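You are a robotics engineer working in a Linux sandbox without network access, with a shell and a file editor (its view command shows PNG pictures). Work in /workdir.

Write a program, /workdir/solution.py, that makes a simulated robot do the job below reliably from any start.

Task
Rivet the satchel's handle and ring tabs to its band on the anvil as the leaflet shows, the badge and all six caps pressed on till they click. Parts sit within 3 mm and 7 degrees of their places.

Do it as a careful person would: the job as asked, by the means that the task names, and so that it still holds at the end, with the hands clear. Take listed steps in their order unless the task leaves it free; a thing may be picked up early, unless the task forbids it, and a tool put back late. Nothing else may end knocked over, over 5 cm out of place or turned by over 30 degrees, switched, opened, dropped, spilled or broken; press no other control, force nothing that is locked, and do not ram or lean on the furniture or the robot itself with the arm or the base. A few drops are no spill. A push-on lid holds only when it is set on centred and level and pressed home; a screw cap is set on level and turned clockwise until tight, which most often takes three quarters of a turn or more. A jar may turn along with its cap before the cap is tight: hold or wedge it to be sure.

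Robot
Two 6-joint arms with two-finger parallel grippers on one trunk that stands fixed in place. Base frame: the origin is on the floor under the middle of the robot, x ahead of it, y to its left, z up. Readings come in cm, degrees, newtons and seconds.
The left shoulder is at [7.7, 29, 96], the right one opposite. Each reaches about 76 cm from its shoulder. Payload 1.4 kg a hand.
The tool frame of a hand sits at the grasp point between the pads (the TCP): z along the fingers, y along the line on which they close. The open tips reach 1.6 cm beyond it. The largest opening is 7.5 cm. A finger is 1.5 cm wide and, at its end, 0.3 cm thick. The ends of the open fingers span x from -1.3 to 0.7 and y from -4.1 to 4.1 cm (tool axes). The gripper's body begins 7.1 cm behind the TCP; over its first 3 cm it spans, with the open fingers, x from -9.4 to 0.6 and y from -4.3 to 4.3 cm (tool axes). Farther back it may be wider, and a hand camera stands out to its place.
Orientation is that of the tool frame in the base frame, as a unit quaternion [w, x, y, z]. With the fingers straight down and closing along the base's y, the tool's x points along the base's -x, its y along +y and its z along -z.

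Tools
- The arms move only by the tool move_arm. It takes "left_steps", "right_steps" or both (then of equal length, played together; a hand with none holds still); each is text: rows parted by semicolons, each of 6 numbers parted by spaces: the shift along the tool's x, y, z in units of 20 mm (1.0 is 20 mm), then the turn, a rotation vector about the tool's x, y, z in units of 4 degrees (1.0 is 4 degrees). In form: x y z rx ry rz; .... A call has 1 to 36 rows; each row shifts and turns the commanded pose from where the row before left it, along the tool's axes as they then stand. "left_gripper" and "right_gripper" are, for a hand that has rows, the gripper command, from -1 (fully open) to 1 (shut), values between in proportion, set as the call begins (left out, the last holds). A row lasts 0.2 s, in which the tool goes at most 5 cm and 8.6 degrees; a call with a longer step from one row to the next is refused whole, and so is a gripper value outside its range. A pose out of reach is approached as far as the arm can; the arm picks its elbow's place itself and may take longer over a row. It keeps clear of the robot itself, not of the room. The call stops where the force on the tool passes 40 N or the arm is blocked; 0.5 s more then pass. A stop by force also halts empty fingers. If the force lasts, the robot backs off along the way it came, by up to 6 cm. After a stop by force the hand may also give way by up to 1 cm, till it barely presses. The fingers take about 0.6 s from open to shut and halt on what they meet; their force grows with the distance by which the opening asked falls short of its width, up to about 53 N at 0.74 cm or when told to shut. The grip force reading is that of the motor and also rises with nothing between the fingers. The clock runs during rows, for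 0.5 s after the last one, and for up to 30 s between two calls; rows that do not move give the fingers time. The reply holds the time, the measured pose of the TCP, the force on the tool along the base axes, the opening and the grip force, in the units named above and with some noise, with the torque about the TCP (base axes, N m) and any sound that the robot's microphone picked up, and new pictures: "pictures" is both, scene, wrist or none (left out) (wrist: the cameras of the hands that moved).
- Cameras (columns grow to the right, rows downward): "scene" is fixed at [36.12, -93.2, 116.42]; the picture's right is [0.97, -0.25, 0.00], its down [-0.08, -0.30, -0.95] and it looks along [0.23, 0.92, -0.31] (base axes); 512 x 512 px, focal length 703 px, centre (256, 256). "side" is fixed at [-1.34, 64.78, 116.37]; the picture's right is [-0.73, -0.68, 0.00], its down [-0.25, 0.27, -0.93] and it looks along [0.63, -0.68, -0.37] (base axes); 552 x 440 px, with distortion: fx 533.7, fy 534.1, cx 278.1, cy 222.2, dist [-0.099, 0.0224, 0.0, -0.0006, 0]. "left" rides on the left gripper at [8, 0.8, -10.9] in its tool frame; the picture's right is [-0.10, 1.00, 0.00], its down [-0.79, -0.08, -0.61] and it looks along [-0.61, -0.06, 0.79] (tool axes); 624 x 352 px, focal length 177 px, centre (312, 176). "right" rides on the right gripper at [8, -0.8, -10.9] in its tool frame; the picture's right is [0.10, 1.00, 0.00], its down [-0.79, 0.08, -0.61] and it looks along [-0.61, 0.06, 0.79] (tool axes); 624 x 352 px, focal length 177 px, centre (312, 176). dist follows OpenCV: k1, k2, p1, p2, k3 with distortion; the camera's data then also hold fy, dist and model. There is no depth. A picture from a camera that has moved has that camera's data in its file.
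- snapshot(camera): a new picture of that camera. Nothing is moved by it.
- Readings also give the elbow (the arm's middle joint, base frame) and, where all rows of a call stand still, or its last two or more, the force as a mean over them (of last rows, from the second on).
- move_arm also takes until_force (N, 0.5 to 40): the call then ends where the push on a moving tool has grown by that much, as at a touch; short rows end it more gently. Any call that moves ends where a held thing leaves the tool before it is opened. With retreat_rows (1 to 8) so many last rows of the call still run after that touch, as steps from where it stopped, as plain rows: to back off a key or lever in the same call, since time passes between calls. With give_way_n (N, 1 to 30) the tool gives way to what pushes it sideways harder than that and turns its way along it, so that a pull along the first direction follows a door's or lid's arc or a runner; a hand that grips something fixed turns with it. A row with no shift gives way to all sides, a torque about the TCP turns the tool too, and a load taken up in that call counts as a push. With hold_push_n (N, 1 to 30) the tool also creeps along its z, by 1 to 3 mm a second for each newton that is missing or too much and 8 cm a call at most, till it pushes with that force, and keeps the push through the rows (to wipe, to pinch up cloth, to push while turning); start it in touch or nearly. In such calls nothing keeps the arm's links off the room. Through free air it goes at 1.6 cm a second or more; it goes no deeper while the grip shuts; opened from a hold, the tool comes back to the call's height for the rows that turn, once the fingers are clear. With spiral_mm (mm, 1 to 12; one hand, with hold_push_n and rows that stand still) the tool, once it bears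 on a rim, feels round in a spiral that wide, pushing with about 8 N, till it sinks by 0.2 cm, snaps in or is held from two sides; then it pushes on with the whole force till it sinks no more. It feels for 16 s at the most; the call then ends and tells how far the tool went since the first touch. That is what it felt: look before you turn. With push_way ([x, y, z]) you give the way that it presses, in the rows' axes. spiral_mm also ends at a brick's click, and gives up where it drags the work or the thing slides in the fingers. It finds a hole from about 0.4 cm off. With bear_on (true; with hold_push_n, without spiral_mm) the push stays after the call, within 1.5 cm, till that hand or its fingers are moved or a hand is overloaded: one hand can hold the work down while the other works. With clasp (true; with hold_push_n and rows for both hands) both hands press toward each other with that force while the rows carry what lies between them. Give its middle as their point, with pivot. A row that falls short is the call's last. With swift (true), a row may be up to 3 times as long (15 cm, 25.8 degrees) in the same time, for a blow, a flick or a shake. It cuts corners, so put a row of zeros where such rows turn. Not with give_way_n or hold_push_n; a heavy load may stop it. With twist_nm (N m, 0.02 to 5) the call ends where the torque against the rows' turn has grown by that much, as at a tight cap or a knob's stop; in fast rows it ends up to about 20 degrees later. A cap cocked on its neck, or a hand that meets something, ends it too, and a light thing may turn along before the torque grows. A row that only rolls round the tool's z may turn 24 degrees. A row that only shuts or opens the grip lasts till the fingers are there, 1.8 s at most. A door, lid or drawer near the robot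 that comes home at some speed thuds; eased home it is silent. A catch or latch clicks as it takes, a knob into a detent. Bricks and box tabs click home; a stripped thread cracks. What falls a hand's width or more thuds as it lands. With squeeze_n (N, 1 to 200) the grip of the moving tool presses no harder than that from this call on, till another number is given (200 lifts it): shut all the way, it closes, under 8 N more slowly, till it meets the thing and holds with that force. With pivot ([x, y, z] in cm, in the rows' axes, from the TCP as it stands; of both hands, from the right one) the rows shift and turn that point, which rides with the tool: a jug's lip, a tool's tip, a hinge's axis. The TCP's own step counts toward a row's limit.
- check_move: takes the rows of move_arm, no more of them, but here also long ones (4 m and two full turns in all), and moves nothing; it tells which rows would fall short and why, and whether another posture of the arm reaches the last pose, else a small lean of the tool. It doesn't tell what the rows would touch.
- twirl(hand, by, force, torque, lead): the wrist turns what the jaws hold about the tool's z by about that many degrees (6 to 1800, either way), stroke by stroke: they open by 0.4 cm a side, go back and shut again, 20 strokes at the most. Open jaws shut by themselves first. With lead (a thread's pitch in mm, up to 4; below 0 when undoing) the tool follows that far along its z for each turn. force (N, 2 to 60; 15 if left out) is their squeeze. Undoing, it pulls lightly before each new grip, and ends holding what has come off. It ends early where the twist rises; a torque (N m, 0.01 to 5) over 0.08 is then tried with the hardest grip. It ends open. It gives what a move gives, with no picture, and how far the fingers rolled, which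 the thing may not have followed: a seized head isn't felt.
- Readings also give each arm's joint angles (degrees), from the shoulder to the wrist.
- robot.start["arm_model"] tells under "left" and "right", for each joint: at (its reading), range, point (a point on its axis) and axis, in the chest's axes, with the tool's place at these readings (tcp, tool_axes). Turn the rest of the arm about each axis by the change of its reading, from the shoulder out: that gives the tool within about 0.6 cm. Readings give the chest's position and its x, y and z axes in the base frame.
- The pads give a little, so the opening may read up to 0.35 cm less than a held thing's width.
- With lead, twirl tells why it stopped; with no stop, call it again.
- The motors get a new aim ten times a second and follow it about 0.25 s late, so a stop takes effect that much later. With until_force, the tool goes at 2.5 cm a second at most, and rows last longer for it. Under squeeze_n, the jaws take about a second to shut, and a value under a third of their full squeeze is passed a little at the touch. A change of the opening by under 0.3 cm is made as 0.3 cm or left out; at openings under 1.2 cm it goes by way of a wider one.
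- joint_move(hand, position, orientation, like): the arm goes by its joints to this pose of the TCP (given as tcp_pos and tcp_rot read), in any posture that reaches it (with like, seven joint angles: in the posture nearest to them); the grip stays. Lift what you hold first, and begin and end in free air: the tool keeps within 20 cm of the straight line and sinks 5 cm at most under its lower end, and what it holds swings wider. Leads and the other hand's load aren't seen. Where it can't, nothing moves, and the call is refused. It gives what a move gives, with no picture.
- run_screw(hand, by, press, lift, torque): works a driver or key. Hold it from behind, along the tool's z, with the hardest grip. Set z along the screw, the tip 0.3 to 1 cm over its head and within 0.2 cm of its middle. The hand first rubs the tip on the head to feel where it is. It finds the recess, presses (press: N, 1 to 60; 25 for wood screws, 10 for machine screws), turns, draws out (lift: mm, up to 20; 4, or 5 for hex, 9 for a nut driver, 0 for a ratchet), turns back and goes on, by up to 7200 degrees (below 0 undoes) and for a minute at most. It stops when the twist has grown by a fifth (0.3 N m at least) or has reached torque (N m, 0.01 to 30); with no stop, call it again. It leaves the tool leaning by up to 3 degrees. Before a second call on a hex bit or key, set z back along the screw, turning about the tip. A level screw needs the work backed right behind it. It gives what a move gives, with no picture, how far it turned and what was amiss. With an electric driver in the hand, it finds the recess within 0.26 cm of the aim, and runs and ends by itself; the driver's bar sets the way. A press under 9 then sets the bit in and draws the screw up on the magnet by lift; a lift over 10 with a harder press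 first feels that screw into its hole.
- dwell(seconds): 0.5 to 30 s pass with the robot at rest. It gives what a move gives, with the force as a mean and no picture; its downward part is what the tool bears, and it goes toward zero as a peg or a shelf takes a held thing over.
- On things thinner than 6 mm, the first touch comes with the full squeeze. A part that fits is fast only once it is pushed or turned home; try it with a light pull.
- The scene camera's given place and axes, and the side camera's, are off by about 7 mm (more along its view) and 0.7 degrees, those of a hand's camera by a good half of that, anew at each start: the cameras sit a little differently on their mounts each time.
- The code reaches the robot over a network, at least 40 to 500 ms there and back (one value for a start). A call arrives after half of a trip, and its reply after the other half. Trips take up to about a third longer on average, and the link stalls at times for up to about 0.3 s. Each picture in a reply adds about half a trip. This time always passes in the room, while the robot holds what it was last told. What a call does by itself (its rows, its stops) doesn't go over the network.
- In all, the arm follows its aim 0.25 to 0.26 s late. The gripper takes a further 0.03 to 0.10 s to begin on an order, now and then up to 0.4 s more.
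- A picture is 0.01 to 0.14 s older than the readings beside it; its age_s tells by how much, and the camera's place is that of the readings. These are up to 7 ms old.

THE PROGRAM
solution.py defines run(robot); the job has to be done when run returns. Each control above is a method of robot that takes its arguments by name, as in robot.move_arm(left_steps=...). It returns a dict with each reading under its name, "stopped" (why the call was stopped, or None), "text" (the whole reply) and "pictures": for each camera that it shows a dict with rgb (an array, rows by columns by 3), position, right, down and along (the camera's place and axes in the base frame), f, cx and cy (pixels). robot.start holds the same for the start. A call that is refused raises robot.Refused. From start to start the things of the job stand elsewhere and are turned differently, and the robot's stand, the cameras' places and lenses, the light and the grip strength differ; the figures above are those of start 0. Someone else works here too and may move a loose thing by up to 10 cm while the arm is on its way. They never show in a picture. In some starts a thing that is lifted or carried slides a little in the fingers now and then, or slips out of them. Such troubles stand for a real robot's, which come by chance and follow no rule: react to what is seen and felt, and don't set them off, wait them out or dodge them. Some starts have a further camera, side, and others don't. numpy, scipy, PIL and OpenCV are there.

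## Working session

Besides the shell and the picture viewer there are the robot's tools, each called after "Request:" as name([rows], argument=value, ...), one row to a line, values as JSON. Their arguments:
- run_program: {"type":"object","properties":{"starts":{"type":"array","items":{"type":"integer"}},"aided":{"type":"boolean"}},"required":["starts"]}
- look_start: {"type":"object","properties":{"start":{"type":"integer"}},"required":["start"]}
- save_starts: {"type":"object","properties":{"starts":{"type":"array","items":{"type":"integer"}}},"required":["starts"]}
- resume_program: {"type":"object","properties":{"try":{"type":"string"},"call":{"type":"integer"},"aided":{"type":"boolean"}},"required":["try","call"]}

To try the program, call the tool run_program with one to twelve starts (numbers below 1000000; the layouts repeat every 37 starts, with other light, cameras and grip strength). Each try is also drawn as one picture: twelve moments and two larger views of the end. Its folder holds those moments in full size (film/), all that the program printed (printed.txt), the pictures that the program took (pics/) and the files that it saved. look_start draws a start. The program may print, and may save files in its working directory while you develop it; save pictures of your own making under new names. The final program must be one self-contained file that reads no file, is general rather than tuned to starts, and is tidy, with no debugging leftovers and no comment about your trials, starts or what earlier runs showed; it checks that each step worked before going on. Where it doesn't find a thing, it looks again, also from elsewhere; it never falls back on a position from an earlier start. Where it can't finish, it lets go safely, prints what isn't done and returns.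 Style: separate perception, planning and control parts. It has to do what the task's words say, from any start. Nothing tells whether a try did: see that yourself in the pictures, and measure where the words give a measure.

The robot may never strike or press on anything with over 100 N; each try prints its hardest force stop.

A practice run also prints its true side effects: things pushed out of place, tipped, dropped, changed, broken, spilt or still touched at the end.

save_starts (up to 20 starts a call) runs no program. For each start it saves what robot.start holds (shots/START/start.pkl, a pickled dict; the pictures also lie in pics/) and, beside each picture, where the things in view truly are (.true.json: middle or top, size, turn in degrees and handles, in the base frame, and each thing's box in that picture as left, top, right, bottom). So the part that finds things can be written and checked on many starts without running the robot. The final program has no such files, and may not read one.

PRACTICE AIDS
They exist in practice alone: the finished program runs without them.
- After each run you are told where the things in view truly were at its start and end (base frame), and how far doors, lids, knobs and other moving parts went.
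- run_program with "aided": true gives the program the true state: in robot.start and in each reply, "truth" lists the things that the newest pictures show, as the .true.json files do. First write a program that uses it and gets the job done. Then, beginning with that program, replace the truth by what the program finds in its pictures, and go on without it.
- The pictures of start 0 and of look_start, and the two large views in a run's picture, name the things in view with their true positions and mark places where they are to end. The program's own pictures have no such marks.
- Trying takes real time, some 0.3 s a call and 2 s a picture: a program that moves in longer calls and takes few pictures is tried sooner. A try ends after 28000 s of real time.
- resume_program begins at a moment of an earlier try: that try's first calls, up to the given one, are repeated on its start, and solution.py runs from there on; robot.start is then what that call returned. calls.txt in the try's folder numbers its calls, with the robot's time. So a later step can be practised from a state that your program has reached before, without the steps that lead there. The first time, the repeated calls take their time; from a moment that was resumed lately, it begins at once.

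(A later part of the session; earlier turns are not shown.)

```bash
cd /workdir && cat src/30_plan.py
```

```text
# =============================================================================================
# Planning
# =============================================================================================

TIP_CORNERS = np.array([-0.52, 0.7])  # the x of the two corners of a finger's tip
ALL_ROUND = range(0, 360, 15)
PRESSING_TILT = 12  # puts the wrist above the fingertips, so that it does not kick aside when a part gives

# The places from which the right hand surveys the table, each with its yaw, tilt and lean; the
# left hand takes their mirror images.
TOUR = [((30, -20, 96), 20, 0, 0), ((40, -10, 92), 10, 0, 0), ((48, -13, 89), 20, 14, 0), ((42, -10, 87), 70, 5, 0),
        ((43, -28, 88), 75, 5, 0), ((36, -18, 90), 30, 0, 24), ((36, -16, 89), 20, 0, -24), ((38, -17, 88), -45, 0, 0),
        ((26, -12, 88), 0, -8, 0), ((28, -30, 88), -10, 0, 0)]
PARKED = ((24, -42, 98), -20, 0, 0)


def station(eye, place, yaw, tilt, lean):
    """A pose that is given for the right hand, for this eye's hand."""
    side = eye.kinematics.sign
    return pointing(np.multiply(place, (1, side, 1)), yaw * side, tilt, lean * side)


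class Slot:
    """The place of one part: along the anvil, above its top, and the slots on whose parts it is
    centred. The badge and the caps stand proud of their places until they are pressed."""

    def __init__(self, shape, along, height, yaws, anchors=()):
        self.shape, self.along, self.yaws, self.anchors = shape, along, yaws, anchors
        self.proud = {BADGE: 0.14, CAP: 0.15}.get(shape, 0)
        self.height = height + self.proud
        self.ends = np.outer((-1, 1), X) * {STRIP: 12.1, BAND: 12.1, HANDLE: 9.6, BADGE: 1.1}.get(shape, 0)
        self.part, self.done = None, False

    def __str__(self):
        return "the %s at %.1f cm from the anvil's middle" % (self.shape.name, self.along)

    def goals(self, scene):
        return [scene.on_anvil(self.along, self.height, yaw) for yaw in self.yaws]

    def home(self, scene, near):
        """The goal that is turned most like a given pose, centred on the anchors as they stand."""
        goal = max(self.goals(scene), key=lambda goal: goal[:3, 0] @ near[:3, 0])
        if not self.anchors:
            return goal
        offsets = np.array([slot.part.place - scene.on_anvil(slot.along)[:3, 3] for slot in self.anchors])
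        levers = np.array([slot.along - self.along for slot in self.anchors])
        turn = np.degrees(levers @ offsets @ scene.anvil.pose[:3, 1] / max(levers @ levers, 1))
        return nudged(goal, np.r_[offsets.mean(0)[:2], 0, 0, 0, turn])


def leaflet_steps():
    """The slots in the order of the leaflet; those of one list are checked together."""
    posts = [Slot(POST, along, -DIMPLE_DEPTH, ALL_ROUND) for along in POST_PLACES]
    on_band = STRIP_THICKNESS + BAND_THICKNESS
    band = Slot(BAND, 0, STRIP_THICKNESS, (0, 180), posts)
    singles = [Slot(STRIP, 0, 0, (0, 180), posts), band, Slot(BADGE, 0, on_band, (0, 180), [band]),
               Slot(TAB, POST_PLACES[5], on_band, [0], posts[5:]), Slot(TAB, POST_PLACES[0], on_band, [180], posts[:1]),
               Slot(HANDLE, 0, on_band, (0, 180), posts[1:5]),
               *(Slot(CAP, post.along, on_band + FOOT_THICKNESS, ALL_ROUND, [post]) for post in [posts[5], *posts[:5]])]
    return [posts[:2:-1], posts[:3], *([slot] for slot in singles)]


class Grasp:
    """A pose of the fingers on a part, the width that they hold, and how far they open for it."""

    def __init__(self, fingers, width, opening, cost=0.0):
        self.fingers, self.width, self.opening, self.cost = fingers, width, opening, cost
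        self.point_in_part = apply(fingers, FINGER_END * Z)


def pinch(point, yaw, tilt, pad_x, pad_height=0.0, lean=0.0):
    """The pose of fingers that have this point of their pads at the given point."""
    return pointing(point, yaw, tilt, lean) @ pose((-pad_x, 0, pad_height - FINGER_END))


def corner_drop(pad_x, tilt):
    """How far the lowest corner of tilted fingertips is below this point of their ends."""
    return np.max((TIP_CORNERS - pad_x) * np.sin(np.radians(tilt)))


def pinch_down_to(level, along, yaw, tilt, lean=0.0, pad_x=None):
    """The pose of fingers whose lowest corner is on this level, beside the given x."""
    pad_x = np.interp(tilt, (-15, 5, 35, 50), (0.0, 0.35, 0.35, 0.6)) if pad_x is None else pad_x
    return pinch((along, 0, level + corner_drop(pad_x, tilt)), yaw, tilt, pad_x, 0, lean)


def tilt_cost(tilt, best=5):
    return ((tilt - best) / 30) ** 2 + max(tilt - 45, -20 - tilt, 0) / 3


@functools.cache
def grasps_of(shape):
    """The ways to hold a part for putting it in its place."""
    tilts = np.r_[-34, -30:51:5, 53]
    if shape is POST:
        return ([Grasp(pinch_down_to(level, 0, yaw, tilt), 0.36, 1.8, cost + tilt_cost(tilt))
                 for yaw in ALL_ROUND for tilt in tilts for level, cost in ((0.75, 0), (1.05, 5))]
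                + [Grasp(pinch_down_to(0.75, 0, yaw, tilt, 0, 0.52), 0.36, 1.8, 4 + tilt_cost(tilt))
                   for yaw in ALL_ROUND for tilt in range(-10, 11, 5)])
    if shape is CAP:
        return ([Grasp(pinch_down_to(0.14, 0, yaw, tilt), 1.14, 2.3, tilt_cost(tilt, PRESSING_TILT))
                 for yaw in ALL_ROUND for tilt in tilts[:-1]]
                + [Grasp(pinch_down_to(0.1, 0, yaw, tilt, 0, pad_x), 1.14, 1.9, 3 + tilt_cost(tilt))
                   for yaw in ALL_ROUND for tilt, pad_x in ((20, -0.4), (30, -0.15), (40, 0.05), (50, 0.35))])
    if shape in (STRIP, BAND):
        width = np.ptp(shape.corners[:, 1])
        overhanging = [(-0.45 - 0.03 * abs(lean), lean, abs(lean) / 2) for lean in (0, -7, 7, -14, 14)]
        return [Grasp(pinch_down_to(level, along, yaw, tilt, lean), width, width + 1.4,
                      cost + tilt_cost(tilt) + max(tilt - 30, 0) / 5 + (along / 5) ** 2)
                for yaw in (0, 180) for tilt in tilts[4:-1] for along in np.arange(-11, 11.1)
                for level, lean, cost in [*overhanging, (0.0, 0, 25)]]
    if shape is HANDLE:
        return [Grasp(pinch((0, 0, 4.46), yaw, tilt, 0, 0.9, lean), 1.72, 3.6, tilt_cost(tilt) + (lean / 20) ** 2)
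                for yaw in (0, 180) for tilt in tilts for lean in np.arange(-60, 61, 7.5)]
    if shape is TAB:
        return ([Grasp(pinch((RING, 0, 1.7), yaw, tilt, 0.1), 0.34, 1.8, tilt_cost(tilt))
                 for yaw in (-90, 90) for tilt in tilts]
                + [Grasp(pinch_down_to(0.45, RING, yaw, tilt), 3.0, 4.4, 4 + tilt_cost(tilt))
                   for yaw in (0, 180) for tilt in tilts])
    return [Grasp(pinch_down_to(0.27, 0, yaw, tilt, 0, np.interp(tilt, (-15, 15), (-0.37, 0.55))),
                  width, width + 1.4, cost + tilt_cost(tilt))
            for yaws, width, cost in (((0, 180), 1.76, 0), ((-90, 90), 3.92, 15)) for yaw in yaws for tilt in tilts]


# Flat grips that reach the farthest caps. The tips go a little past a cap's middle, so that it is not squeezed outwards.
CAP_FETCHES = [Grasp(pinch_down_to(0.12, 0, yaw, 53, 0, 0.9), 1.14, 2.1, 4) for yaw in range(0, 360, 5)]

# The line about which a small part is turned upright: its direction, its height in the part, and its length there.
AXLES = {POST: (Y, POST_HEAD / 2, 1.12), CAP: (Y, 0.42, 1.12), BADGE: (X, 0.19, 3.92)}


def fallen_grasps(body, turns=(-90, 90)):
    """The ways to hold a fallen small part; unless other turns are given, at the ends of its axle."""
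    axle, height, width = AXLES[body.shape]
    middle = apply(body.pose, height * Z)
    rise = min(middle[2] - max(apply(body.pose, body.shape.corners)[:, 2].min(), TABLE) - 0.12, 0.48)
    grasps = []
    for turn, tilt in itertools.product(turns, range(-33, 52, 6)):
        pad_x = np.interp(tilt, (-27, 45), (0.05, 0.3))
        pad_height = (rise - corner_drop(pad_x, tilt)) / np.cos(np.radians(tilt))
        fingers = pinch(middle, heading(body.pose[:3, :3] @ axle) + turn, tilt, pad_x, pad_height)
        grasps.append(Grasp(inverse(body.pose) @ fingers, width, width + 1.1, (wrap(turn, 90) / 15) ** 2))
    return grasps


@functools.cache
def pushes_on(shape):
    """The ways to set the fingertips on the top of a part."""
    top = shape.corners[:, 2].max() * Z
    return [Grasp(pinch(top, yaw, tilt, 0.6), 0.3, 0.3, ((tilt - PRESSING_TILT) / 5) ** 2)
            for yaw in ALL_ROUND for tilt in range(6, 49, 3)]


def clearance(shape, placed, obstacles):
    """The least gap between a shape at a pose and the obstacles, up to 1.5 cm."""
    edges = apply(placed, shape.edges)
    gap = 1.5
    for body in obstacles:
        near = edges[norm(edges - apply(body.pose, body.shape.middle)) < body.shape.radius + 1.5]
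        if len(near):
            gap = min(gap, body.shape.distance(apply(inverse(body.pose), near)),
                      shape.distance(apply(inverse(placed) @ body.pose, body.shape.edges)))
    return gap


def clearance_above(shape, placed, obstacles):
    """As clearance, also on the way down to that pose."""
    return min(clearance(shape, shifted(placed, rise * Z), obstacles) for rise in (0, 1.3, 3))


def crowding_at(fingers, opening, obstacles):
    """The cost of bringing the fingers down to a pose among obstacles. They may end close above
    what the part lies on, but need room at their sides."""
    hand = gripper(round(opening, 1))
    last = clearance(hand, fingers, obstacles)
    if last < -0.15:
        return np.inf
    beside = min(clearance(hand, shifted(fingers, rise * Z), obstacles) for rise in (0.5, 1.5, 3))
    cost = 12 * max(1 - beside / 0.65, 0) ** 2 + 3 * max(1 - last / 0.3, 0) ** 2 + 20 * (min(last, beside) < 0.02)
    return cost if beside > -0.15 else np.inf


def hindrance(eye, fingers, spot, screens):
    """The cost of a camera that comes close to these bodies, or does not see the spot for them, on the way down to a pose."""
    cameras = [shifted(fingers @ inverse(eye.grip), rise * Z)[:3, 3] for rise in (1.2, 3)]
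    blind = sum(hidden_from(camera, spot[None], screens, 0.3)[0] or eye.ledge_hides(camera, spot - X) for camera in cameras)
    return 3 * blind + 10 * (1 - clearance(CAMERA, fingers, [body for body in screens if body.shape in TALL]) / 1.5) ** 2


def likeliest(tried):
    """Where a hole most likely is, from where it seemed to be, after dabs at these offsets have missed it."""
    offsets = prism(list(itertools.product(np.linspace(-0.4, 0.4, 41), repeat=2)), 0)
    odds = (1 + (norm(offsets) / 0.12) ** 2) ** -2
    for offset in tried:
        odds *= 1 - 0.7 * np.exp(-(norm((offsets - offset)[:, :2]) / 0.085) ** 2)
    return offsets[odds.argmax()]


class Transfer:
    """One carry of a part: the hand, its grasp, and the poses at which it takes and leaves the part."""

    def __init__(self, eye, grasp, start, goal, cost, crowding):
        self.eye, self.grasp, self.start, self.goal = eye, grasp, start, goal
        self.cost, self.crowding = cost + crowding, crowding  # in all, and of the obstacles at the goal


class Planner:
    """Chooses hands, grasps, stopovers and viewpoints that suit the arms and keep clear of things."""

    FRONT, BACK, LEFT = -20, 19, 34  # how far the table is free, in the frame of the bench

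    def __init__(self, scene, eyes):
        self.scene, self.eyes = scene, eyes
        self.mishaps = []  # the poses of the fingers at which something has gone wrong
        self.strong_reach = dict.fromkeys(eyes, 54)  # how far from its base each arm can press hard enough

    def bad_luck(self, fingers):
        """The cost of coming back to where something has gone wrong, turned in the same way."""
        twists = [twist_between(mishap, fingers) for mishap in self.mishaps]
        return 4 * sum(norm(twist[:2]) < 2 and abs(twist[2]) < 4 and norm(twist[3:]) < 20 for twist in twists)

    def feebleness(self, goals):
        """The cost, for each arm and goal, of having to press a part home there."""
        return 1.5 * np.maximum([[norm((goal[:3, 3] - eye.kinematics.base)[:2]) - self.strong_reach[eye] for goal in goals]
                                 for eye in self.eyes], 0)

    def by_arm(self, goals, goal_costs):
        """Pairs each eye with the costs of the goals, which may be the same for both."""
        return zip(self.eyes, np.broadcast_to(goal_costs, (len(self.eyes), len(goals))))

    def strain(self, eye, fingers):
        """How awkward each of these poses is for the arm; infinite where it is out of reach."""
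        kinematics, corners = eye.kinematics, gripper(2.0).outermost
        heights = fingers[..., 2, :3] @ corners.T + fingers[..., 2, 3:] - TABLE
        free = np.all(heights > np.interp(FINGER_END - corners[:, 2], (0, 6), (-0.15, 0.45)), -1)
        fingers, costs = fingers[free], np.where(free, 0.0, np.inf)
        for rise in (0, 2.5):
            tools = shifted(fingers, rise * Z - eye.errors[16:])
            joints = kinematics.joints(tools) - eye.errors[:6]
            room = kinematics.margins(joints) - [5, 5, 7, 4, 4, 4]
            tight = np.maximum(1 - room / [15, 15, 49, 15, 15, 15], 0) ** 2 @ [1, 1, 3.8, 1, 1, 1]
            folded = np.sum(np.maximum((joints[:, [0, 2]] - [60, 135]) / 12, 0) ** 2, -1)
            stretched = 0.12 * np.maximum(32 - joints[:, 2], 0) ** 2  # the arm then sways
            gap = kinematics.trunk_gap(tools)
            near_trunk = 4 * np.maximum(1 - gap / 4, 0) ** 2 + 20 * np.maximum(0.7 - gap, 0)
            costs[free] += np.where((room.min(-1) > 0) & (gap > -1.5), tight + folded + stretched + near_trunk, np.inf)
        fingers = inverse(self.scene.bench) @ fingers
        x, y, z = np.moveaxis(fingers[:, :3, :3] @ corners.T + fingers[:, :3, 3:], 1, 0)
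        costs[free] += 2 * np.maximum(x - self.BACK - 0.3 * z, 0).max(-1) + 0.2 * np.maximum(y - self.LEFT - z, 0).max(-1)
        return costs

    def strains(self, eye, places, holds, place_costs=0):
        """The strain of each hold on a part at each of these poses."""
        batches = np.array_split(np.reshape(places, (-1, 1, 4, 4)), len(places) * len(holds) // 5000 + 1)
        return np.vstack([self.strain(eye, batch @ holds) for batch in batches]) + np.reshape(place_costs, (-1, 1))

    def transfers(self, start, goals, grasps, obstacles, goal_costs=0):
        """Yields the ways to carry a part from start to one of the goals, about the best first."""
        crowdings = {}

        def crowding(fingers, opening):
            key = opening, fingers.round(2).tobytes()
            if key not in crowdings:
                crowdings[key] = crowding_at(fingers, opening, obstacles) + self.bad_luck(fingers)
            return crowdings[key]

        @functools.cache
        def hindrance_at_start(eye, grasp):
            screens = [body for body in obstacles if body.shape in (*TALL, ANVIL, BADGE, BAND, STRIP)]
            return hindrance(eye, start @ grasp.fingers, apply(start, grasp.point_in_part), screens)

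        tall = [body for body in obstacles if body.shape in TALL]
        options = []
        holds = np.array([grasp.fingers for grasp in grasps])
        for eye, extras in self.by_arm(goals, goal_costs):
            costs = self.strain(eye, start @ holds) + [grasp.cost for grasp in grasps]
            usable = np.flatnonzero(np.isfinite(costs))
            costs = costs[usable] + self.strains(eye, goals, holds[usable], extras)
            options += [(costs[k, j], eye, grasps[usable[j]], goals[k]) for k, j in np.argwhere(np.isfinite(costs))]
        options.sort(key=lambda option: option[0])
        waiting = []
        for cost, eye, grasp, goal in options:
            while waiting and waiting[-1].cost <= cost:
                yield waiting.pop()
            cost += crowding(start @ grasp.fingers, grasp.opening)
            at_goal = crowding(goal @ grasp.fingers, grasp.width + 0.3) if np.isfinite(cost) else np.inf
            if np.isfinite(at_goal):
                cost += hindrance(eye, goal @ grasp.fingers, goal[:3, 3] + 0.6 * Z, tall)
                waiting.append(Transfer(eye, grasp, start, goal, cost + hindrance_at_start(eye, grasp), at_goal))
                waiting.sort(key=lambda transfer: -transfer.cost)
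        yield from reversed(waiting)

    def prospects(self, starts, goals, grasps, goal_costs=0):
        """The cost of the best transfer from each of the starts, leaving obstacles aside."""
        holds = np.array([grasp.fingers for grasp in grasps])
        return np.min([(self.strains(eye, starts, holds) + [grasp.cost for grasp in grasps]
                        + self.strains(eye, goals, holds, extras).min(0, initial=np.inf)).min(1)
                       for eye, extras in self.by_arm(goals, goal_costs)], 0)

    def outlook(self, shape, starts, goals):
        """The prospects of upright parts of this shape; caps are pressed home by the hand that brings them."""
        return self.prospects(starts, goals, grasps_of(shape), self.feebleness(goals) * (shape is CAP))

    def room(self, body, spots):
        """How far these spots are from the other things and from the borders of the free table, up to 6 cm."""
        others = np.vstack([apply(other.pose, other.shape.edges) for other in self.scene.standing(body)])
        depths = apply(inverse(self.scene.bench), spots)[..., 0]
        to_border = np.minimum(depths - self.FRONT, self.BACK - depths) + 2
        return np.minimum(KDTree(others[:, :2]).query(spots[..., :2])[0], np.minimum(to_border, 6))

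    def free_spots(self, body):
        """Poses for a small part on the bare table in front of the anvil, in six places with the most room round them."""
        spots = apply(self.scene.bench, [(-x, y, 0) for x in range(6, 17, 2) for y in range(-18, 19, 2)])
        room, chosen = self.room(body, spots) - 0.01 * norm(spots - body.place), []
        for _ in range(6):
            chosen.append(spots[room.argmax()])
            room[norm(spots - chosen[-1]) < 7] = -np.inf
        return [pose(spot, yaw * Z) for spot in chosen for yaw in ALL_ROUND]

    def free_lanes(self, body):
        """The poses for a long part on the bare table that have the most room round them."""
        poses = np.array([self.scene.bench @ pose((x, y, 0), yaw * Z) for x in (*range(-16, -7, 2), 8, 10, 12)
                          for y in range(-21, 16, 3) for yaw in ALL_ROUND])
        spines = poses[:, None, :3, 3] + np.arange(-10, 11)[:, None] * poses[:, None, :3, 0]
        return poses[np.argsort(-self.room(body, spines).min(1))[:40]]

    def rests(self, body, tilts=(0,), drops=(0,)):
        """Poses in which a part can be let go, and their costs, which grow from tilt to tilt: on the
        bare table or, for the long flat parts, across the block, where their ends can be taken again."""
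        poses, costs = [], []
        blocks = [other for other in self.scene.fixtures if other.shape is BLOCK and body.shape in (STRIP, BAND)]
        others = self.scene.standing(body, *blocks)
        flats = ([block.pose @ pose((0, y, BLOCK_TOP), yaw * Z)
                  for block in blocks for y in (0, -4, 4) for yaw in (0, -15, 15, 180, 165, 195)]
                 or (self.free_lanes if body.shape.radius > 5 else self.free_spots)(body))
        for flat in flats:
            front = apply(inverse(self.scene.bench) @ flat, body.shape.corners)[:, 0].min()
            gap = clearance(body.shape, flat, others)
            if gap > 0.15 if blocks else gap > 1.0 and front > self.FRONT:
                for tilt, drop in itertools.product(tilts, drops):
                    turn = pose(turn=tilt * AXLES.get(body.shape, [Y])[0])
                    lowest = apply(turn, body.shape.corners)[:, 2].min() if body.shape in SMALL else 0
                    poses.append(flat @ shifted(turn, (drop - lowest) * Z))
                    costs.append(0.5 * tilts.index(tilt) ** 2 + 3 * drop)
        return poses, costs

    def deliveries(self, body, goals):
        """Yields the ways to carry an upright part straight to one of the goals."""
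        return self.transfers(body.pose, goals, grasps_of(body.shape), self.scene.standing(body),
                              self.feebleness(goals) * (body.shape is CAP))

    def pushes(self, body):
        """Yields the ways to press on a part where it is."""
        return self.transfers(body.pose, [body.pose], pushes_on(body.shape), self.scene.standing(body),
                              self.feebleness([body.pose]))

    def stopovers(self, body, goals):
        """Yields the ways to carry a part to a place from which it gets to one of the goals more easily."""
        rests, _ = self.rests(body)
        grasps = grasps_of(body.shape) + CAP_FETCHES * (body.shape is CAP)
        return self.transfers(body.pose, rests, grasps, self.scene.standing(body), self.outlook(body.shape, rests, goals))

    def returns(self, body, start, grasps):
        """Yields the ways to put a part back where it came from or, rather if it is a post or cap, on the bare table."""
        rests, costs = self.rests(body)
        return self.transfers(start, [body.berth, *rests], grasps, self.scene.standing(body),
                              [2 if body.shape in ROUND else -3, *costs])

    def rightings(self, body, detour_cost):
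        """Yields the ways to turn a fallen small part onto its base or, if it lies on its top,
        onto its side, and the ways to lay it where that is done more easily."""
        tilt, obstacles = tilt_of(body.pose), self.scene.standing(body)
        rests, costs = self.rests(body, (90, 96, 99, 102) if tilt > 125 else (0, 12, 24, 34), (0.05, 0.25, 0.6))
        spins = range(0, 180, 15) if tilt > 170 and body.shape is CAP else [0]
        twins = [Body(body.shape, body.pose @ pose(turn=spin * Z)) for spin in spins]
        options = [self.transfers(twin.pose, rests, fallen_grasps(twin), obstacles, costs) for twin in twins]
        layings, _ = self.rests(body, [tilt], [0.05])
        grasps = fallen_grasps(body, range(0, 360, 18) if body.shape is CAP else (-90, 90, -70, 70, -110, 110))
        detours = self.prospects(layings, rests, fallen_grasps(body), costs) + detour_cost
        return heapq.merge(*options, self.transfers(body.pose, layings, grasps, obstacles, detours), key=lambda t: t.cost)

    def access(self, body, obstacles):
        """The cost of taking an upright part up and setting it down again among these obstacles."""
        return next((transfer.cost for transfer in self.transfers(body.pose, [body.pose], grasps_of(body.shape), obstacles)),
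                    np.inf)

    def needs_moving(self, body, finished):
        """Whether a part is in the way of the bodies of the finished work or would be walled in by them,
        or has fallen and so needs room all round."""
        spots = abs(apply(inverse(self.scene.anvil.pose) @ body.pose, body.shape.edges))[:, :2]
        if np.all(spots < (15.5, 2.5 if body.shape is HANDLE else 3.0), 1).any() or tilt_of(body.pose) > 35:
            return True
        fixtures = self.scene.fixtures
        return body.shape is CAP and self.access(body, fixtures + finished) > max(self.access(body, fixtures) + 6, 12)

    def beside_posts(self, body, goal):
        """The shift from its goal at which a long flat part does not hide the posts, and keeps off the tall things."""
        tall = [other for other in self.scene.standing() if other.shape in TALL]
        return max((side * self.scene.bench[:3, 0] for side in (2.5, -2.5)),
                   key=lambda shift: clearance(body.shape, shifted(goal, 2 * Z + shift), tall))

    def sweep_places(self):
        """Places from whose near views the whole table round the anvil is seen."""
        return [apply(self.scene.bench, (x, y, 0)) for x, y in (
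            (-12, 22), (10, 22), (10, 8), (-12, 8), (-12, -8), (10, -8), (10, -24), (-12, -24))]

    def lookout(self, place):
        """The point over a place at which to look so that the hand keeps above whatever may be there."""
        height = 5.5 if self.scene.lacks_tall() else 1.5
        return np.r_[place[:2], max(TABLE + height, level_at(place, self.scene.supports()) + 0.5)]

    def view_poses(self, eye, place, sought, apart_from, along, extra_cost):
        """Yields poses from which a camera sees the bodies that are sought at a place closely and
        aslant, from other sides than the given views, and rather along this direction."""
        stances = list(itertools.product(ALL_ROUND, range(-20, 51, 10), (-6, -2, 1.5, 3.5, 6), (0, 4)))
        poses = np.array([pose(place, yaw * Z) @ pointing((beyond, 0, 4.6 - 0.02 * tilt + rise), 0, tilt)
                          for yaw, tilt, beyond, rise in stances])
        cameras = poses @ inverse(eye.grip)
        sights = place - cameras[:, :3, 3]
        costs = extra_cost + self.strain(eye, poses) + (norm(sights) / 9) ** 2 + 4 * unit(sights)[:, 2] ** 2
        costs += [0.3 * max(-tilt, tilt - 40, 0) + max(-beyond, 0) for _, tilt, beyond, _ in stances]
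        costs += 25 * ramp(-unit(sights)[:, 2], 0.88, 1) - 20 * unit(sights) @ along
        costs[(dot(unit(sights), cameras[:, :3, 2]) < 0.82) | eye.ledge_hides(cameras[:, :3, 3], place - 2 * X)] = np.inf
        for view in apart_from:
            costs += 8 * np.maximum(unit(sights * [1, 1, 0]) @ unit((place - view.camera[:3, 3]) * [1, 1, 0]), 0) ** 2
        screens = [body for body in self.scene.standing(*sought) if body.shape not in ROUND]
        usable, obstacles = np.flatnonzero(np.isfinite(costs)), self.scene.standing()
        for probe in place + prism(circle(0.45, count=4), -0.15) if len(usable) else ():
            costs[usable] += 5 * hidden_from(probe, cameras[usable, :3, 3], screens)
        for k in usable[np.argsort(costs[usable])]:
            if clearance_above(LOOKING_HAND, poses[k], obstacles) > 1.2:
                yield costs[k], eye, poses[k]
```

```bash
cd /workdir && cut -c1-220 runs/062_start227/dev.txt | sed -n '1,25p;330,460p'; tail -30 runs/062_start227/printed.txt | cut -c1-400
```

```text
  cand anvil 0 [(array([57.,  4.]), 1.23)]
  cand rivet block 0 [(array([ 52., -21.]), 1.6), (array([ 53., -21.]), 0.97), (array([ 49., -21.]), 0.92)]
  cand band 2.0 [(array([57., 24.]), 1.58), (array([55., 25.]), 1.21), (array([59., 23.]), 1.2)]
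  cand strip 2.0 [(array([59., 30.]), 1.42), (array([57., 31.]), 1.04), (array([62., 29.]), 1.09)]
  cand handle 0 [(array([71.,  5.]), 1.24)]
  cand badge 1.4 [(array([47., -1.]), 1.54)]
  cand ring tab 0 [(array([43.,  7.]), 1.44)]
  cand ring tab 0 [(array([46., -1.]), 0.92), (array([50., 46.]), 0.97), (array([48., 54.]), 0.86), (array([50., 51.]), 0.86), (array([49., -1.]), 0.91)]
  cand ring tab 1.2 []
  cand ring tab 0 [(array([63.,  0.]), 1.47)]
rivets ['cap [38.3  4.6 74. ] t0 0.97', 'cap [40.2 -3.  74. ] t0 0.96', 'cap [40.8 -9.8 74. ] t0 0.96', 'cap [50.2 -6.5 74. ] t0 0.95', 'cap [64.9 -6.  73.9] t0 0.95', 'cap [ 67.5 -20.2  74. ] t0 0.93', 'post [ 39.2 -21.
EXAMINED cap [38.3  4.6 74. ] t0 0.97 -> cap [38.2  4.6 74. ] t0 0.99 3 None call 62
EXAMINED cap [40.2 -3.  74. ] t0 0.96 -> cap [40.1 -2.9 74.1] t0 0.99 3 None call 69
EXAMINED cap [40.8 -9.8 74. ] t0 0.96 -> cap [40.6 -9.8 74.1] t0 0.99 3 None call 76
EXAMINED cap [50.2 -6.5 74. ] t0 0.95 -> cap [50.1 -6.6 74. ] t0 0.98 3 None call 83
EXAMINED cap [64.9 -6.  73.9] t0 0.95 -> cap [64.9 -6.1 73.9] t0 0.97 3 None call 89
EXAMINED cap [ 67.5 -20.2  74. ] t0 0.93 -> cap [ 67.4 -20.3  74.1] t0 0.96 3 None call 95
EXAMINED post [ 56.3 -28.6  74. ] t0 0.68 -> post [ 56.2 -28.6  74.1] t0 0.97 3 None call 101
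ANVIL [57.16  3.85 74.  ] 90.0 call 101 cpu 77 mem ['192216', '171296']
STOCK band(56.9,23.8,76.0) strip(59.2,30.1,76.0) handle(70.9,4.8,74.0) badge(47.2,-0.9,75.4) ring tab(43.2,7.1,74.0) ring tab(63.3,0.2,74.0) post(39.2,-21.7,74.1) post(47.2,5.6,74.0) post(47.4,-9.6,74.0) post(45.0,-28.1,
ANVIL [57.16  3.85 74.  ] 90.0 call 101 cpu 77 mem ['192216', '171296']
STOCK band(56.9,23.8,76.0) strip(59.2,30.1,76.0) handle(70.9,4.8,74.0) badge(47.2,-0.9,75.4) ring tab(43.2,7.1,74.0) ring tab(63.3,0.2,74.0) post(39.2,-21.7,74.1) post(47.2,5.6,74.0) post(47.4,-9.6,74.0) post(45.0,-28.1,
PLAN post at 12.1 cm from  post [47.2  5.6 74. ]->[57.2 16.  76.4] left cost 0.5 tilt 25->25 az -105->-15 at [-0.1 -0.3  1. ]
 seen [0. 0. 0. 0. 0. 0.] [0.0, 0.0, 0.0, 0.0] None
  belies 22 0.00
  in hand [0.7, 0.68, 0.52, 0.72] [-0.06  0.   -0.02  0.16 -0.16 -0.01] w 2.91 None
   dab [-0.05 -0.02 -0.18] seen [ 0.01 -0.07 -0.18 -0.19 -0.46 -0.17] h 77.60 [-0.9  0.2  2.5]
    ends [-0.13 -0.17 -0.18 -0.13 -0.17 -0.18]
    tried [-0.13 -0.17 -0.18]
  in hand [0.75, 0.69, 0.54, 0.74] [-0.03  0.01 -0.01 -0.13  0.02  0.01] w 2.91 None
  in hand [0.73, 0.6, 0.72, 0.44] [-0.07  0.   -0.02  0.06 -0.34 -0.02] w 2.91 None
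   dab [ 0.15 -0.12 -0.23] seen [ 0.18 -0.1  -0.13  0.16 -0.27 -0.1 ] h 77.65 [ 0.1 -0.4  1.5]
    ends [ 0.14  0.08 -0.17  0.14  0.08 -0.17]
    tried [ 0.14  0.08 -0.17]
  in hand [0.7, 0.7, 0.5, 0.66] [-0.07  0.   -0.02  0.   -0.37 -0.01] w 2.91 None
   dab [ 0.21 -0.07 -0.17] seen [ 0.22 -0.04 -0.13  0.12 -0.28 -0.07] h 77.64 [1.3 0.2 3. ]
    ends [ 0.2   0.13 -0.15  0.2   0.13 -0.15]
    tried [ 0.2   0.13 -0.15]
  in hand [0.7, 0.73, 0.56, 0.71] [-0.06  0.01 -0.02 -0.09 -0.25 -0.  ] w 2.91 None
   dab [ 0.02 -0.08 -0.17] seen [ 0.01 -0.04 -0.14 -0.23 -0.13  0.08] h 77.62 [-0.5  0.1  2.2]
    ends [-0.01  0.11 -0.16 -0.01  0.11 -0.16]
    tried [-0.01  0.11 -0.16]
  in hand [0.75] [-0.06  0.01 -0.02 -0.11 -0.26 -0.  ] w 2.91 None
   dab [ 0.    0.31 -0.14] seen [ 0.01  0.31 -0.14 -0.05 -0.38  0.05] h 77.64 [-0.6 -0.1  2.2]
    ends [ 0.15  0.19 -0.14  0.15  0.19 -0.14]
    tried [ 0.15  0.19 -0.14]
  in hand [0.78] [-0.05  0.   -0.02  0.02 -0.12 -0.  ] w 2.91 None
   dab [-0.12  0.29 -0.16] seen [-0.06  0.18 -0.18 -0.06 -0.64 -0.11] h 77.62 [0.6 0.2 3.3]
    ends [ 0.06  0.11 -0.18  0.06  0.11 -0.18]
    tried [ 0.06  0.11 -0.18]
  in hand [0.77] [-0.04  0.01 -0.02 -0.    0.    0.01] w 2.91 None
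   dab [-0.    0.19 -0.16] seen [-0.    0.16 -0.19 -0.25 -0.14  0.29] h 77.63 [ 0.6 -0.2  2.8]
    ends [ 0.13  0.05 -0.18  0.13  0.05 -0.18]
    tried [ 0.13  0.05 -0.18]
  in hand [0.76] [-0.04  0.   -0.02  0.03 -0.04  0.  ] w 2.91 None
   dab [-0.07  0.04 -0.22] seen [-0.03  0.02 -0.21 -0.06 -0.33  0.06] h 77.59 [-1.8 -0.2  1.8]
    ends [ 0.09 -0.09 -0.22  0.09 -0.09 -0.22]
    tried [ 0.09 -0.09 -0.22]
  in hand [0.74, 0.73, 0.58, 0.46] [-0.04  0.01 -0.02  0.1  -0.02  0.01] w 2.91 None
   dab [-0.1  -0.11 -0.24] seen [-0.12 -0.08 -0.24 -0.23  0.05 -0.19] h 77.56 [-2.5 -0.2  2. ]
    ends [-0.23 -0.18 -0.24 -0.23 -0.18 -0.24]
    tried [-0.23 -0.18 -0.24]
  in hand [0.73, 0.72, 0.57, 0.75] [-0.03  0.01 -0.   -0.21 -0.16  0.02] w 2.91 None
  in hand [0.76] [-0.04  0.01 -0.01 -0.02 -0.06  0.01] w 2.91 None
   dab [ 0.02  0.08 -0.26] seen [ 0.05  0.08 -0.2   0.12 -0.22 -0.07] h 77.63 [-0.5 -0.1  1.4]
    ends [-0.06  0.   -0.22 -0.06  0.   -0.22]
    tried [-0.06  0.   -0.22]
  in hand [0.79] [-0.04  0.   -0.01 -0.01 -0.13  0.  ] w 2.91 None
   dab [ 0.19 -0.04 -0.21] seen [ 0.22 -0.04 -0.18  0.2  -0.43 -0.06] h 77.64 [ 1.4 -0.2  2.8]
    ends [ 0.11  0.15 -0.19  0.11  0.15 -0.19]
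    tried [ 0.11  0.15 -0.19]
  in hand [0.76] [-0.04  0.   -0.01  0.11 -0.15 -0.01] w 2.91 None
   dab [ 0.06 -0.01 -0.21] seen [ 0.08  0.04 -0.16  0.38 -0.53  0.2 ] h 77.64 [-1.4 -0.3  2. ]
    ends [-0.02  0.2  -0.18 -0.02  0.2  -0.18]
    tried [-0.02  0.2  -0.18]
  in hand [0.76] [-0.04  0.   -0.01  0.06 -0.13  0.01] w 2.91 None
   dab [-0.06  0.19 -0.22] seen [-0.08  0.18 -0.21  0.15  0.06  0.19] h 77.60 [-1.2 -0.5  2.3]
    ends [-0.24  0.11 -0.22 -0.24  0.11 -0.22]
    tried [-0.24  0.11 -0.22]
  in hand [0.73, 0.79, 0.52, 0.69] [-0.04  0.01 -0.01  0.05 -0.16 -0.01] w 2.91 None
   dab [-0.03  0.23 -0.23] seen [-0.01  0.18 -0.23  0.28 -0.28  0.17] h 77.60 [0.8 0.  3.1]
    ends [-0.12  0.11 -0.23 -0.12  0.11 -0.23]
    tried [-0.12  0.11 -0.23]
  in hand [0.76] [-0.03  0.01 -0.01  0.11 -0.17 -0.  ] w 2.91 None
   dab [-0.16  0.11 -0.26] seen [-0.13  0.09 -0.24  0.07 -0.04 -0.09] h 77.57 [-1.5 -0.2  1.6]
    ends [-0.24  0.   -0.25 -0.24  0.   -0.25]
  DABS ring tab right [-0.24  0.   -0.25] 30
 RESULT ring tab at -12.1 cm  q 0.19 [-0.05  0.15  0.51 -2.74 10.13 -5.57] None call 478
TROUBLE a ring tab is not where it should be call 478
  cand ring tab 0 [(array([50., 45.]), 0.86), (array([49., 49.]), 0.92)]
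  cand ring tab 1.2 []
  cand ring tab 0 [(array([46., 52.]), 0.83)]
  cand ring tab 1.2 []
  cand ring tab 0 [(array([46., 52.]), 0.83), (array([ 57., -17.]), 0.81), (array([ 57., -14.]), 0.82)]
  cand ring tab 1.2 []
  cand ring tab 0 [(array([46., 52.]), 0.83)]
  cand ring tab 1.2 []
  cand ring tab 0 [(array([46., 52.]), 0.87)]
  cand ring tab 1.2 []
  cand ring tab 0 [(array([46., 52.]), 0.87)]
  cand ring tab 1.2 []
  cand ring tab 0 [(array([46., 52.]), 0.87)]
  cand ring tab 1.2 []
  cand ring tab 0 [(array([46., 52.]), 0.84)]
  cand ring tab 1.2 []
  cand ring tab 0 [(array([46., 52.]), 0.84)]
  cand ring tab 1.2 []
  cand ring tab 0 [(array([46., 52.]), 0.82)]
  cand ring tab 1.2 []
  cand ring tab 0 []
  cand ring tab 1.2 []
ANVIL [57.16  3.85 74.  ] 90.0 call 569 cpu 260 mem ['209480', '184648']
STOCK handle(70.9,4.8,74.0) cap(38.2,4.7,74.0) cap(40.2,-3.0,74.1) cap(40.7,-9.8,74.1) cap(50.1,-6.5,74.0) cap(64.8,-6.1,73.9) cap(67.4,-20.1,74.1)
  cand ring tab 0 [(array([50., 46.]), 0.87), (array([49., 49.]), 1.01), (array([ 57., -15.]), 1.22), (array([ 54., -14.]), 0.85), (array([47., 50.]), 1.02)]
ANVIL [57.16  3.85 74.  ] 90.0 call 577 cpu 265 mem ['209480', '171544']
STOCK handle(70.9,4.8,74.0) cap(38.2,4.7,74.0) cap(40.2,-3.0,74.1) cap(40.7,-9.8,74.1) cap(50.1,-6.5,74.0) cap(64.8,-6.1,73.9) cap(67.4,-20.1,74.1) ring tab(57.1,-15.1,74.0)
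PLAN ring tab at -12.1 cm  ring tab [ 57.1 -15.1  74. ]->[57.2 -8.2 77.1] right cost 4.4 tilt 20->20 az -78->-0 at [1.6 0.1 1.7]
 seen [-0.04  0.07 -0.   -0.    0.    0.03] [0.48, 0.42, 0.51, 0.53] None
  belies 44 0.45
 at grasp err [ 0.26  0.02  1.2  -0.03 -0.99 -0.01] [0.31 0.77 9.34]
TROUBLE a ring tab is not where it should be call 586
  cand ring tab 0 []
  cand ring tab 1.2 []
  cand ring tab 0 [(array([53., 21.]), 1.05), (array([47., 50.]), 0.8)]
ANVIL [57.16  3.85 74.  ] 90.0 call 600 cpu 277 mem ['209480', '171544']
STOCK handle(70.9,4.8,74.0) cap(38.2,4.7,74.0) cap(40.2,-3.0,74.1) cap(40.7,-9.8,74.1) cap(50.1,-6.5,74.0) cap(64.8,-6.1,73.9) cap(67.4,-20.1,74.1) ring tab(53.3,21.1,74.0)
RELAY ring tab [53.3 21.1 74. ]->[41.2  1.9 74. ] left cost 1.0 tilt 20->20 az -70->-90 at [ 1.6 -0.1  1.7] tilt 0 -> 0
 seen [-0.1   0.15 -0.   -0.   -0.   -0.45] [0.03, 0.09, 0.08, 0.06] None
  belies 60 0.03
TROUBLE a ring tab is not where it should be call 603
  cand ring tab 0 [(array([50., 45.]), 1.09), (array([46., 45.]), 0.88), (array([49., 47.]), 0.92), (array([47., 47.]), 0.93), (array([ 55., -13.]), 1.16)]
ANVIL [57.16  3.85 74.  ] 90.0 call 610 cpu 284 mem ['209480', '171704']
STOCK handle(70.9,4.8,74.0) cap(38.2,4.7,74.0) cap(40.2,-3.0,74.1) cap(40.7,-9.8,74.1) cap(50.1,-6.5,74.0) cap(64.8,-6.1,73.9) cap(67.4,-20.1,74.1) ring tab(55.0,-13.4,74.0)
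PLAN ring tab at -12.1 cm  ring tab [ 55.  -13.4  74. ]->[57.2 -8.2 77.1] right cost 1.3 tilt 25->25 az 69->-0 at [1.6 0.1 1.7]
 seen [ 1.3   0.46 -0.   -0.    0.   -5.01] [0.04, 0.29, 0.33, 0.24] None
  belies 44 0.34
TROUBLE a ring tab is not where it should be call 613
  cand ring tab 0 []
  cand ring tab 1.2 []
  cand ring tab 0 []
  cand ring tab 1.2 []
  cand ring tab 0 [(array([61., 58.]), 0.82), (array([60., 58.]), 0.83)]
  cand ring tab 1.2 []
  cand ring tab 0 [(array([49., 33.]), 0.91)]
  cand ring tab 1.2 []
  cand ring tab 0 [(array([47., 47.]), 0.85), (array([50., 45.]), 0.81), (array([49., 48.]), 0.83), (array([47., 50.]), 0.99), (array([47., 50.]), 0.86)]
  cand ring tab 1.2 []
  cand ring tab 0 []
  cand ring tab 1.2 []
  cand ring tab 0 []
  cand ring tab 1.2 []
  cand ring tab 0 []
  cand ring tab 1.2 []
  cand ring tab 0 []
  cand ring tab 1.2 []
  cand ring tab 0 []
```

```bash
cd /workdir && sed -n 400,425p runs/062_start227/calls.txt | cut -c1-260; grep -n "" runs/062_start227/log.txt | sed -n 405,420p | cut -c1-400; ls runs/062_start227/v | sed -n 100,140p | tr '\n' ' '; cat tmp/g1.py
```

```text
400 1327.8 s move_arm
401 1329.5 s move_arm
402 1332.2 s move_arm
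403 1332.8 s check_move
404 1336.3 s move_arm
405 1337.5 s check_move
406 1342.7 s move_arm
407 1344.0 s check_move
408 1350.7 s move_arm
409 1357.4 s move_arm
410 1357.8 s check_move
411 1365.4 s move_arm
412 1368.0 s move_arm
413 1369.7 s move_arm
414 1372.2 s move_arm
415 1373.8 s move_arm
416 1376.9 s move_arm
417 1380.2 s move_arm
418 1386.6 s move_arm
419 1389.4 s move_arm
420 1390.9 s move_arm
421 1392.4 s move_arm
422 1394.8 s move_arm
423 1398.5 s move_arm
424 1403.3 s move_arm
425 1408.1 s move_arm
405:right_ft_force: [-0.2, -0.2, 0.3]
406:right_mean force: [0.01, -0.05, -0.01]
407:right_ft_torque: [0.0, 0.01, -0.02]
408:right_grip_width: 7.5
409:right_grasp_force: 0.1
410:right_joint angles: [-31.3, -3.3, 0.0, 107.5, 75.4, 90.3, -11.5]
411:right_elbow: [6.41, -30.18, 122.4]
412:left joints allow a turn about the tool's z of: [120.0, -120.0]
413:chest position: [-0.0, 0.0, 96.01]
414:chest axes: [[1.0, 0.0, 0.0], [0.0, 1.0, 0.0], [0.0, 0.0, 1.0]]
415:## 19 move_arm {'left_gripper': -1.0, 'pictures': 'wrist'} 
416:time_s: 81.1
417:left_tcp_pos: [36.22, 15.9, 89.54]
418:left_tcp_rot: [-0.028, 0.172, 0.963, -0.204]
419:left_ft_force: [-0.1, 0.1, 0.0]
420:left_mean force: [-0.16, -0.21, 0.06]
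0316.pkl 0318.pkl 0321.pkl 0323.pkl 0324.pkl 0325.pkl 0326.pkl 0333.pkl 0335.pkl 0338.pkl 0340.pkl 0343.pkl 0345.pkl 0350.pkl 0352.pkl 0355.pkl 0357.pkl 0358.pkl 0359.pkl 0360.pkl 0365.pkl 0368.pkl 0371.pkl 0374.pkl 0376.pkl 0386.pkl 0388.pkl 0391.pkl 0393.pkl 0396.pkl 0398.pkl 0404.pkl 0406.pkl 0408.pkl 0411.pkl 0413.pkl 0416.pkl 0418.pkl 0421.pkl 0423.pkl 0424.pkl exec(open('/workdir/dev/off.py').read())
ims=[]
for r,n in (('053_start106',638),('061_start208',477),('061_start215',408)):
  fs=sorted(glob.glob('/workdir/runs/%s/v/*.pkl'%r)); k=[int(f[-8:-4]) for f in fs].index(n)
  first=load(fs[k])['held'].pose
  for f in fs[k-1:k+2]:
    S=load(f); v=S['v']; v.balance(); b=Body(TAB,first); b.holder=v.eye
    c=v.project(outer_frame(v,b)[:3,3]+0.8*Z); c=np.clip(c,45,[624-45,352-45]).astype(int)
    ims.append(label(draw(v,[b],6,(c[0]-40,c[1]-40,c[0]+40,c[1]+40)),r+f[-8:]))
cv2.imwrite('tmp/a.png',tile(ims,3)[...,::-1])
```

View /workdir/runs/062_start227/film.png

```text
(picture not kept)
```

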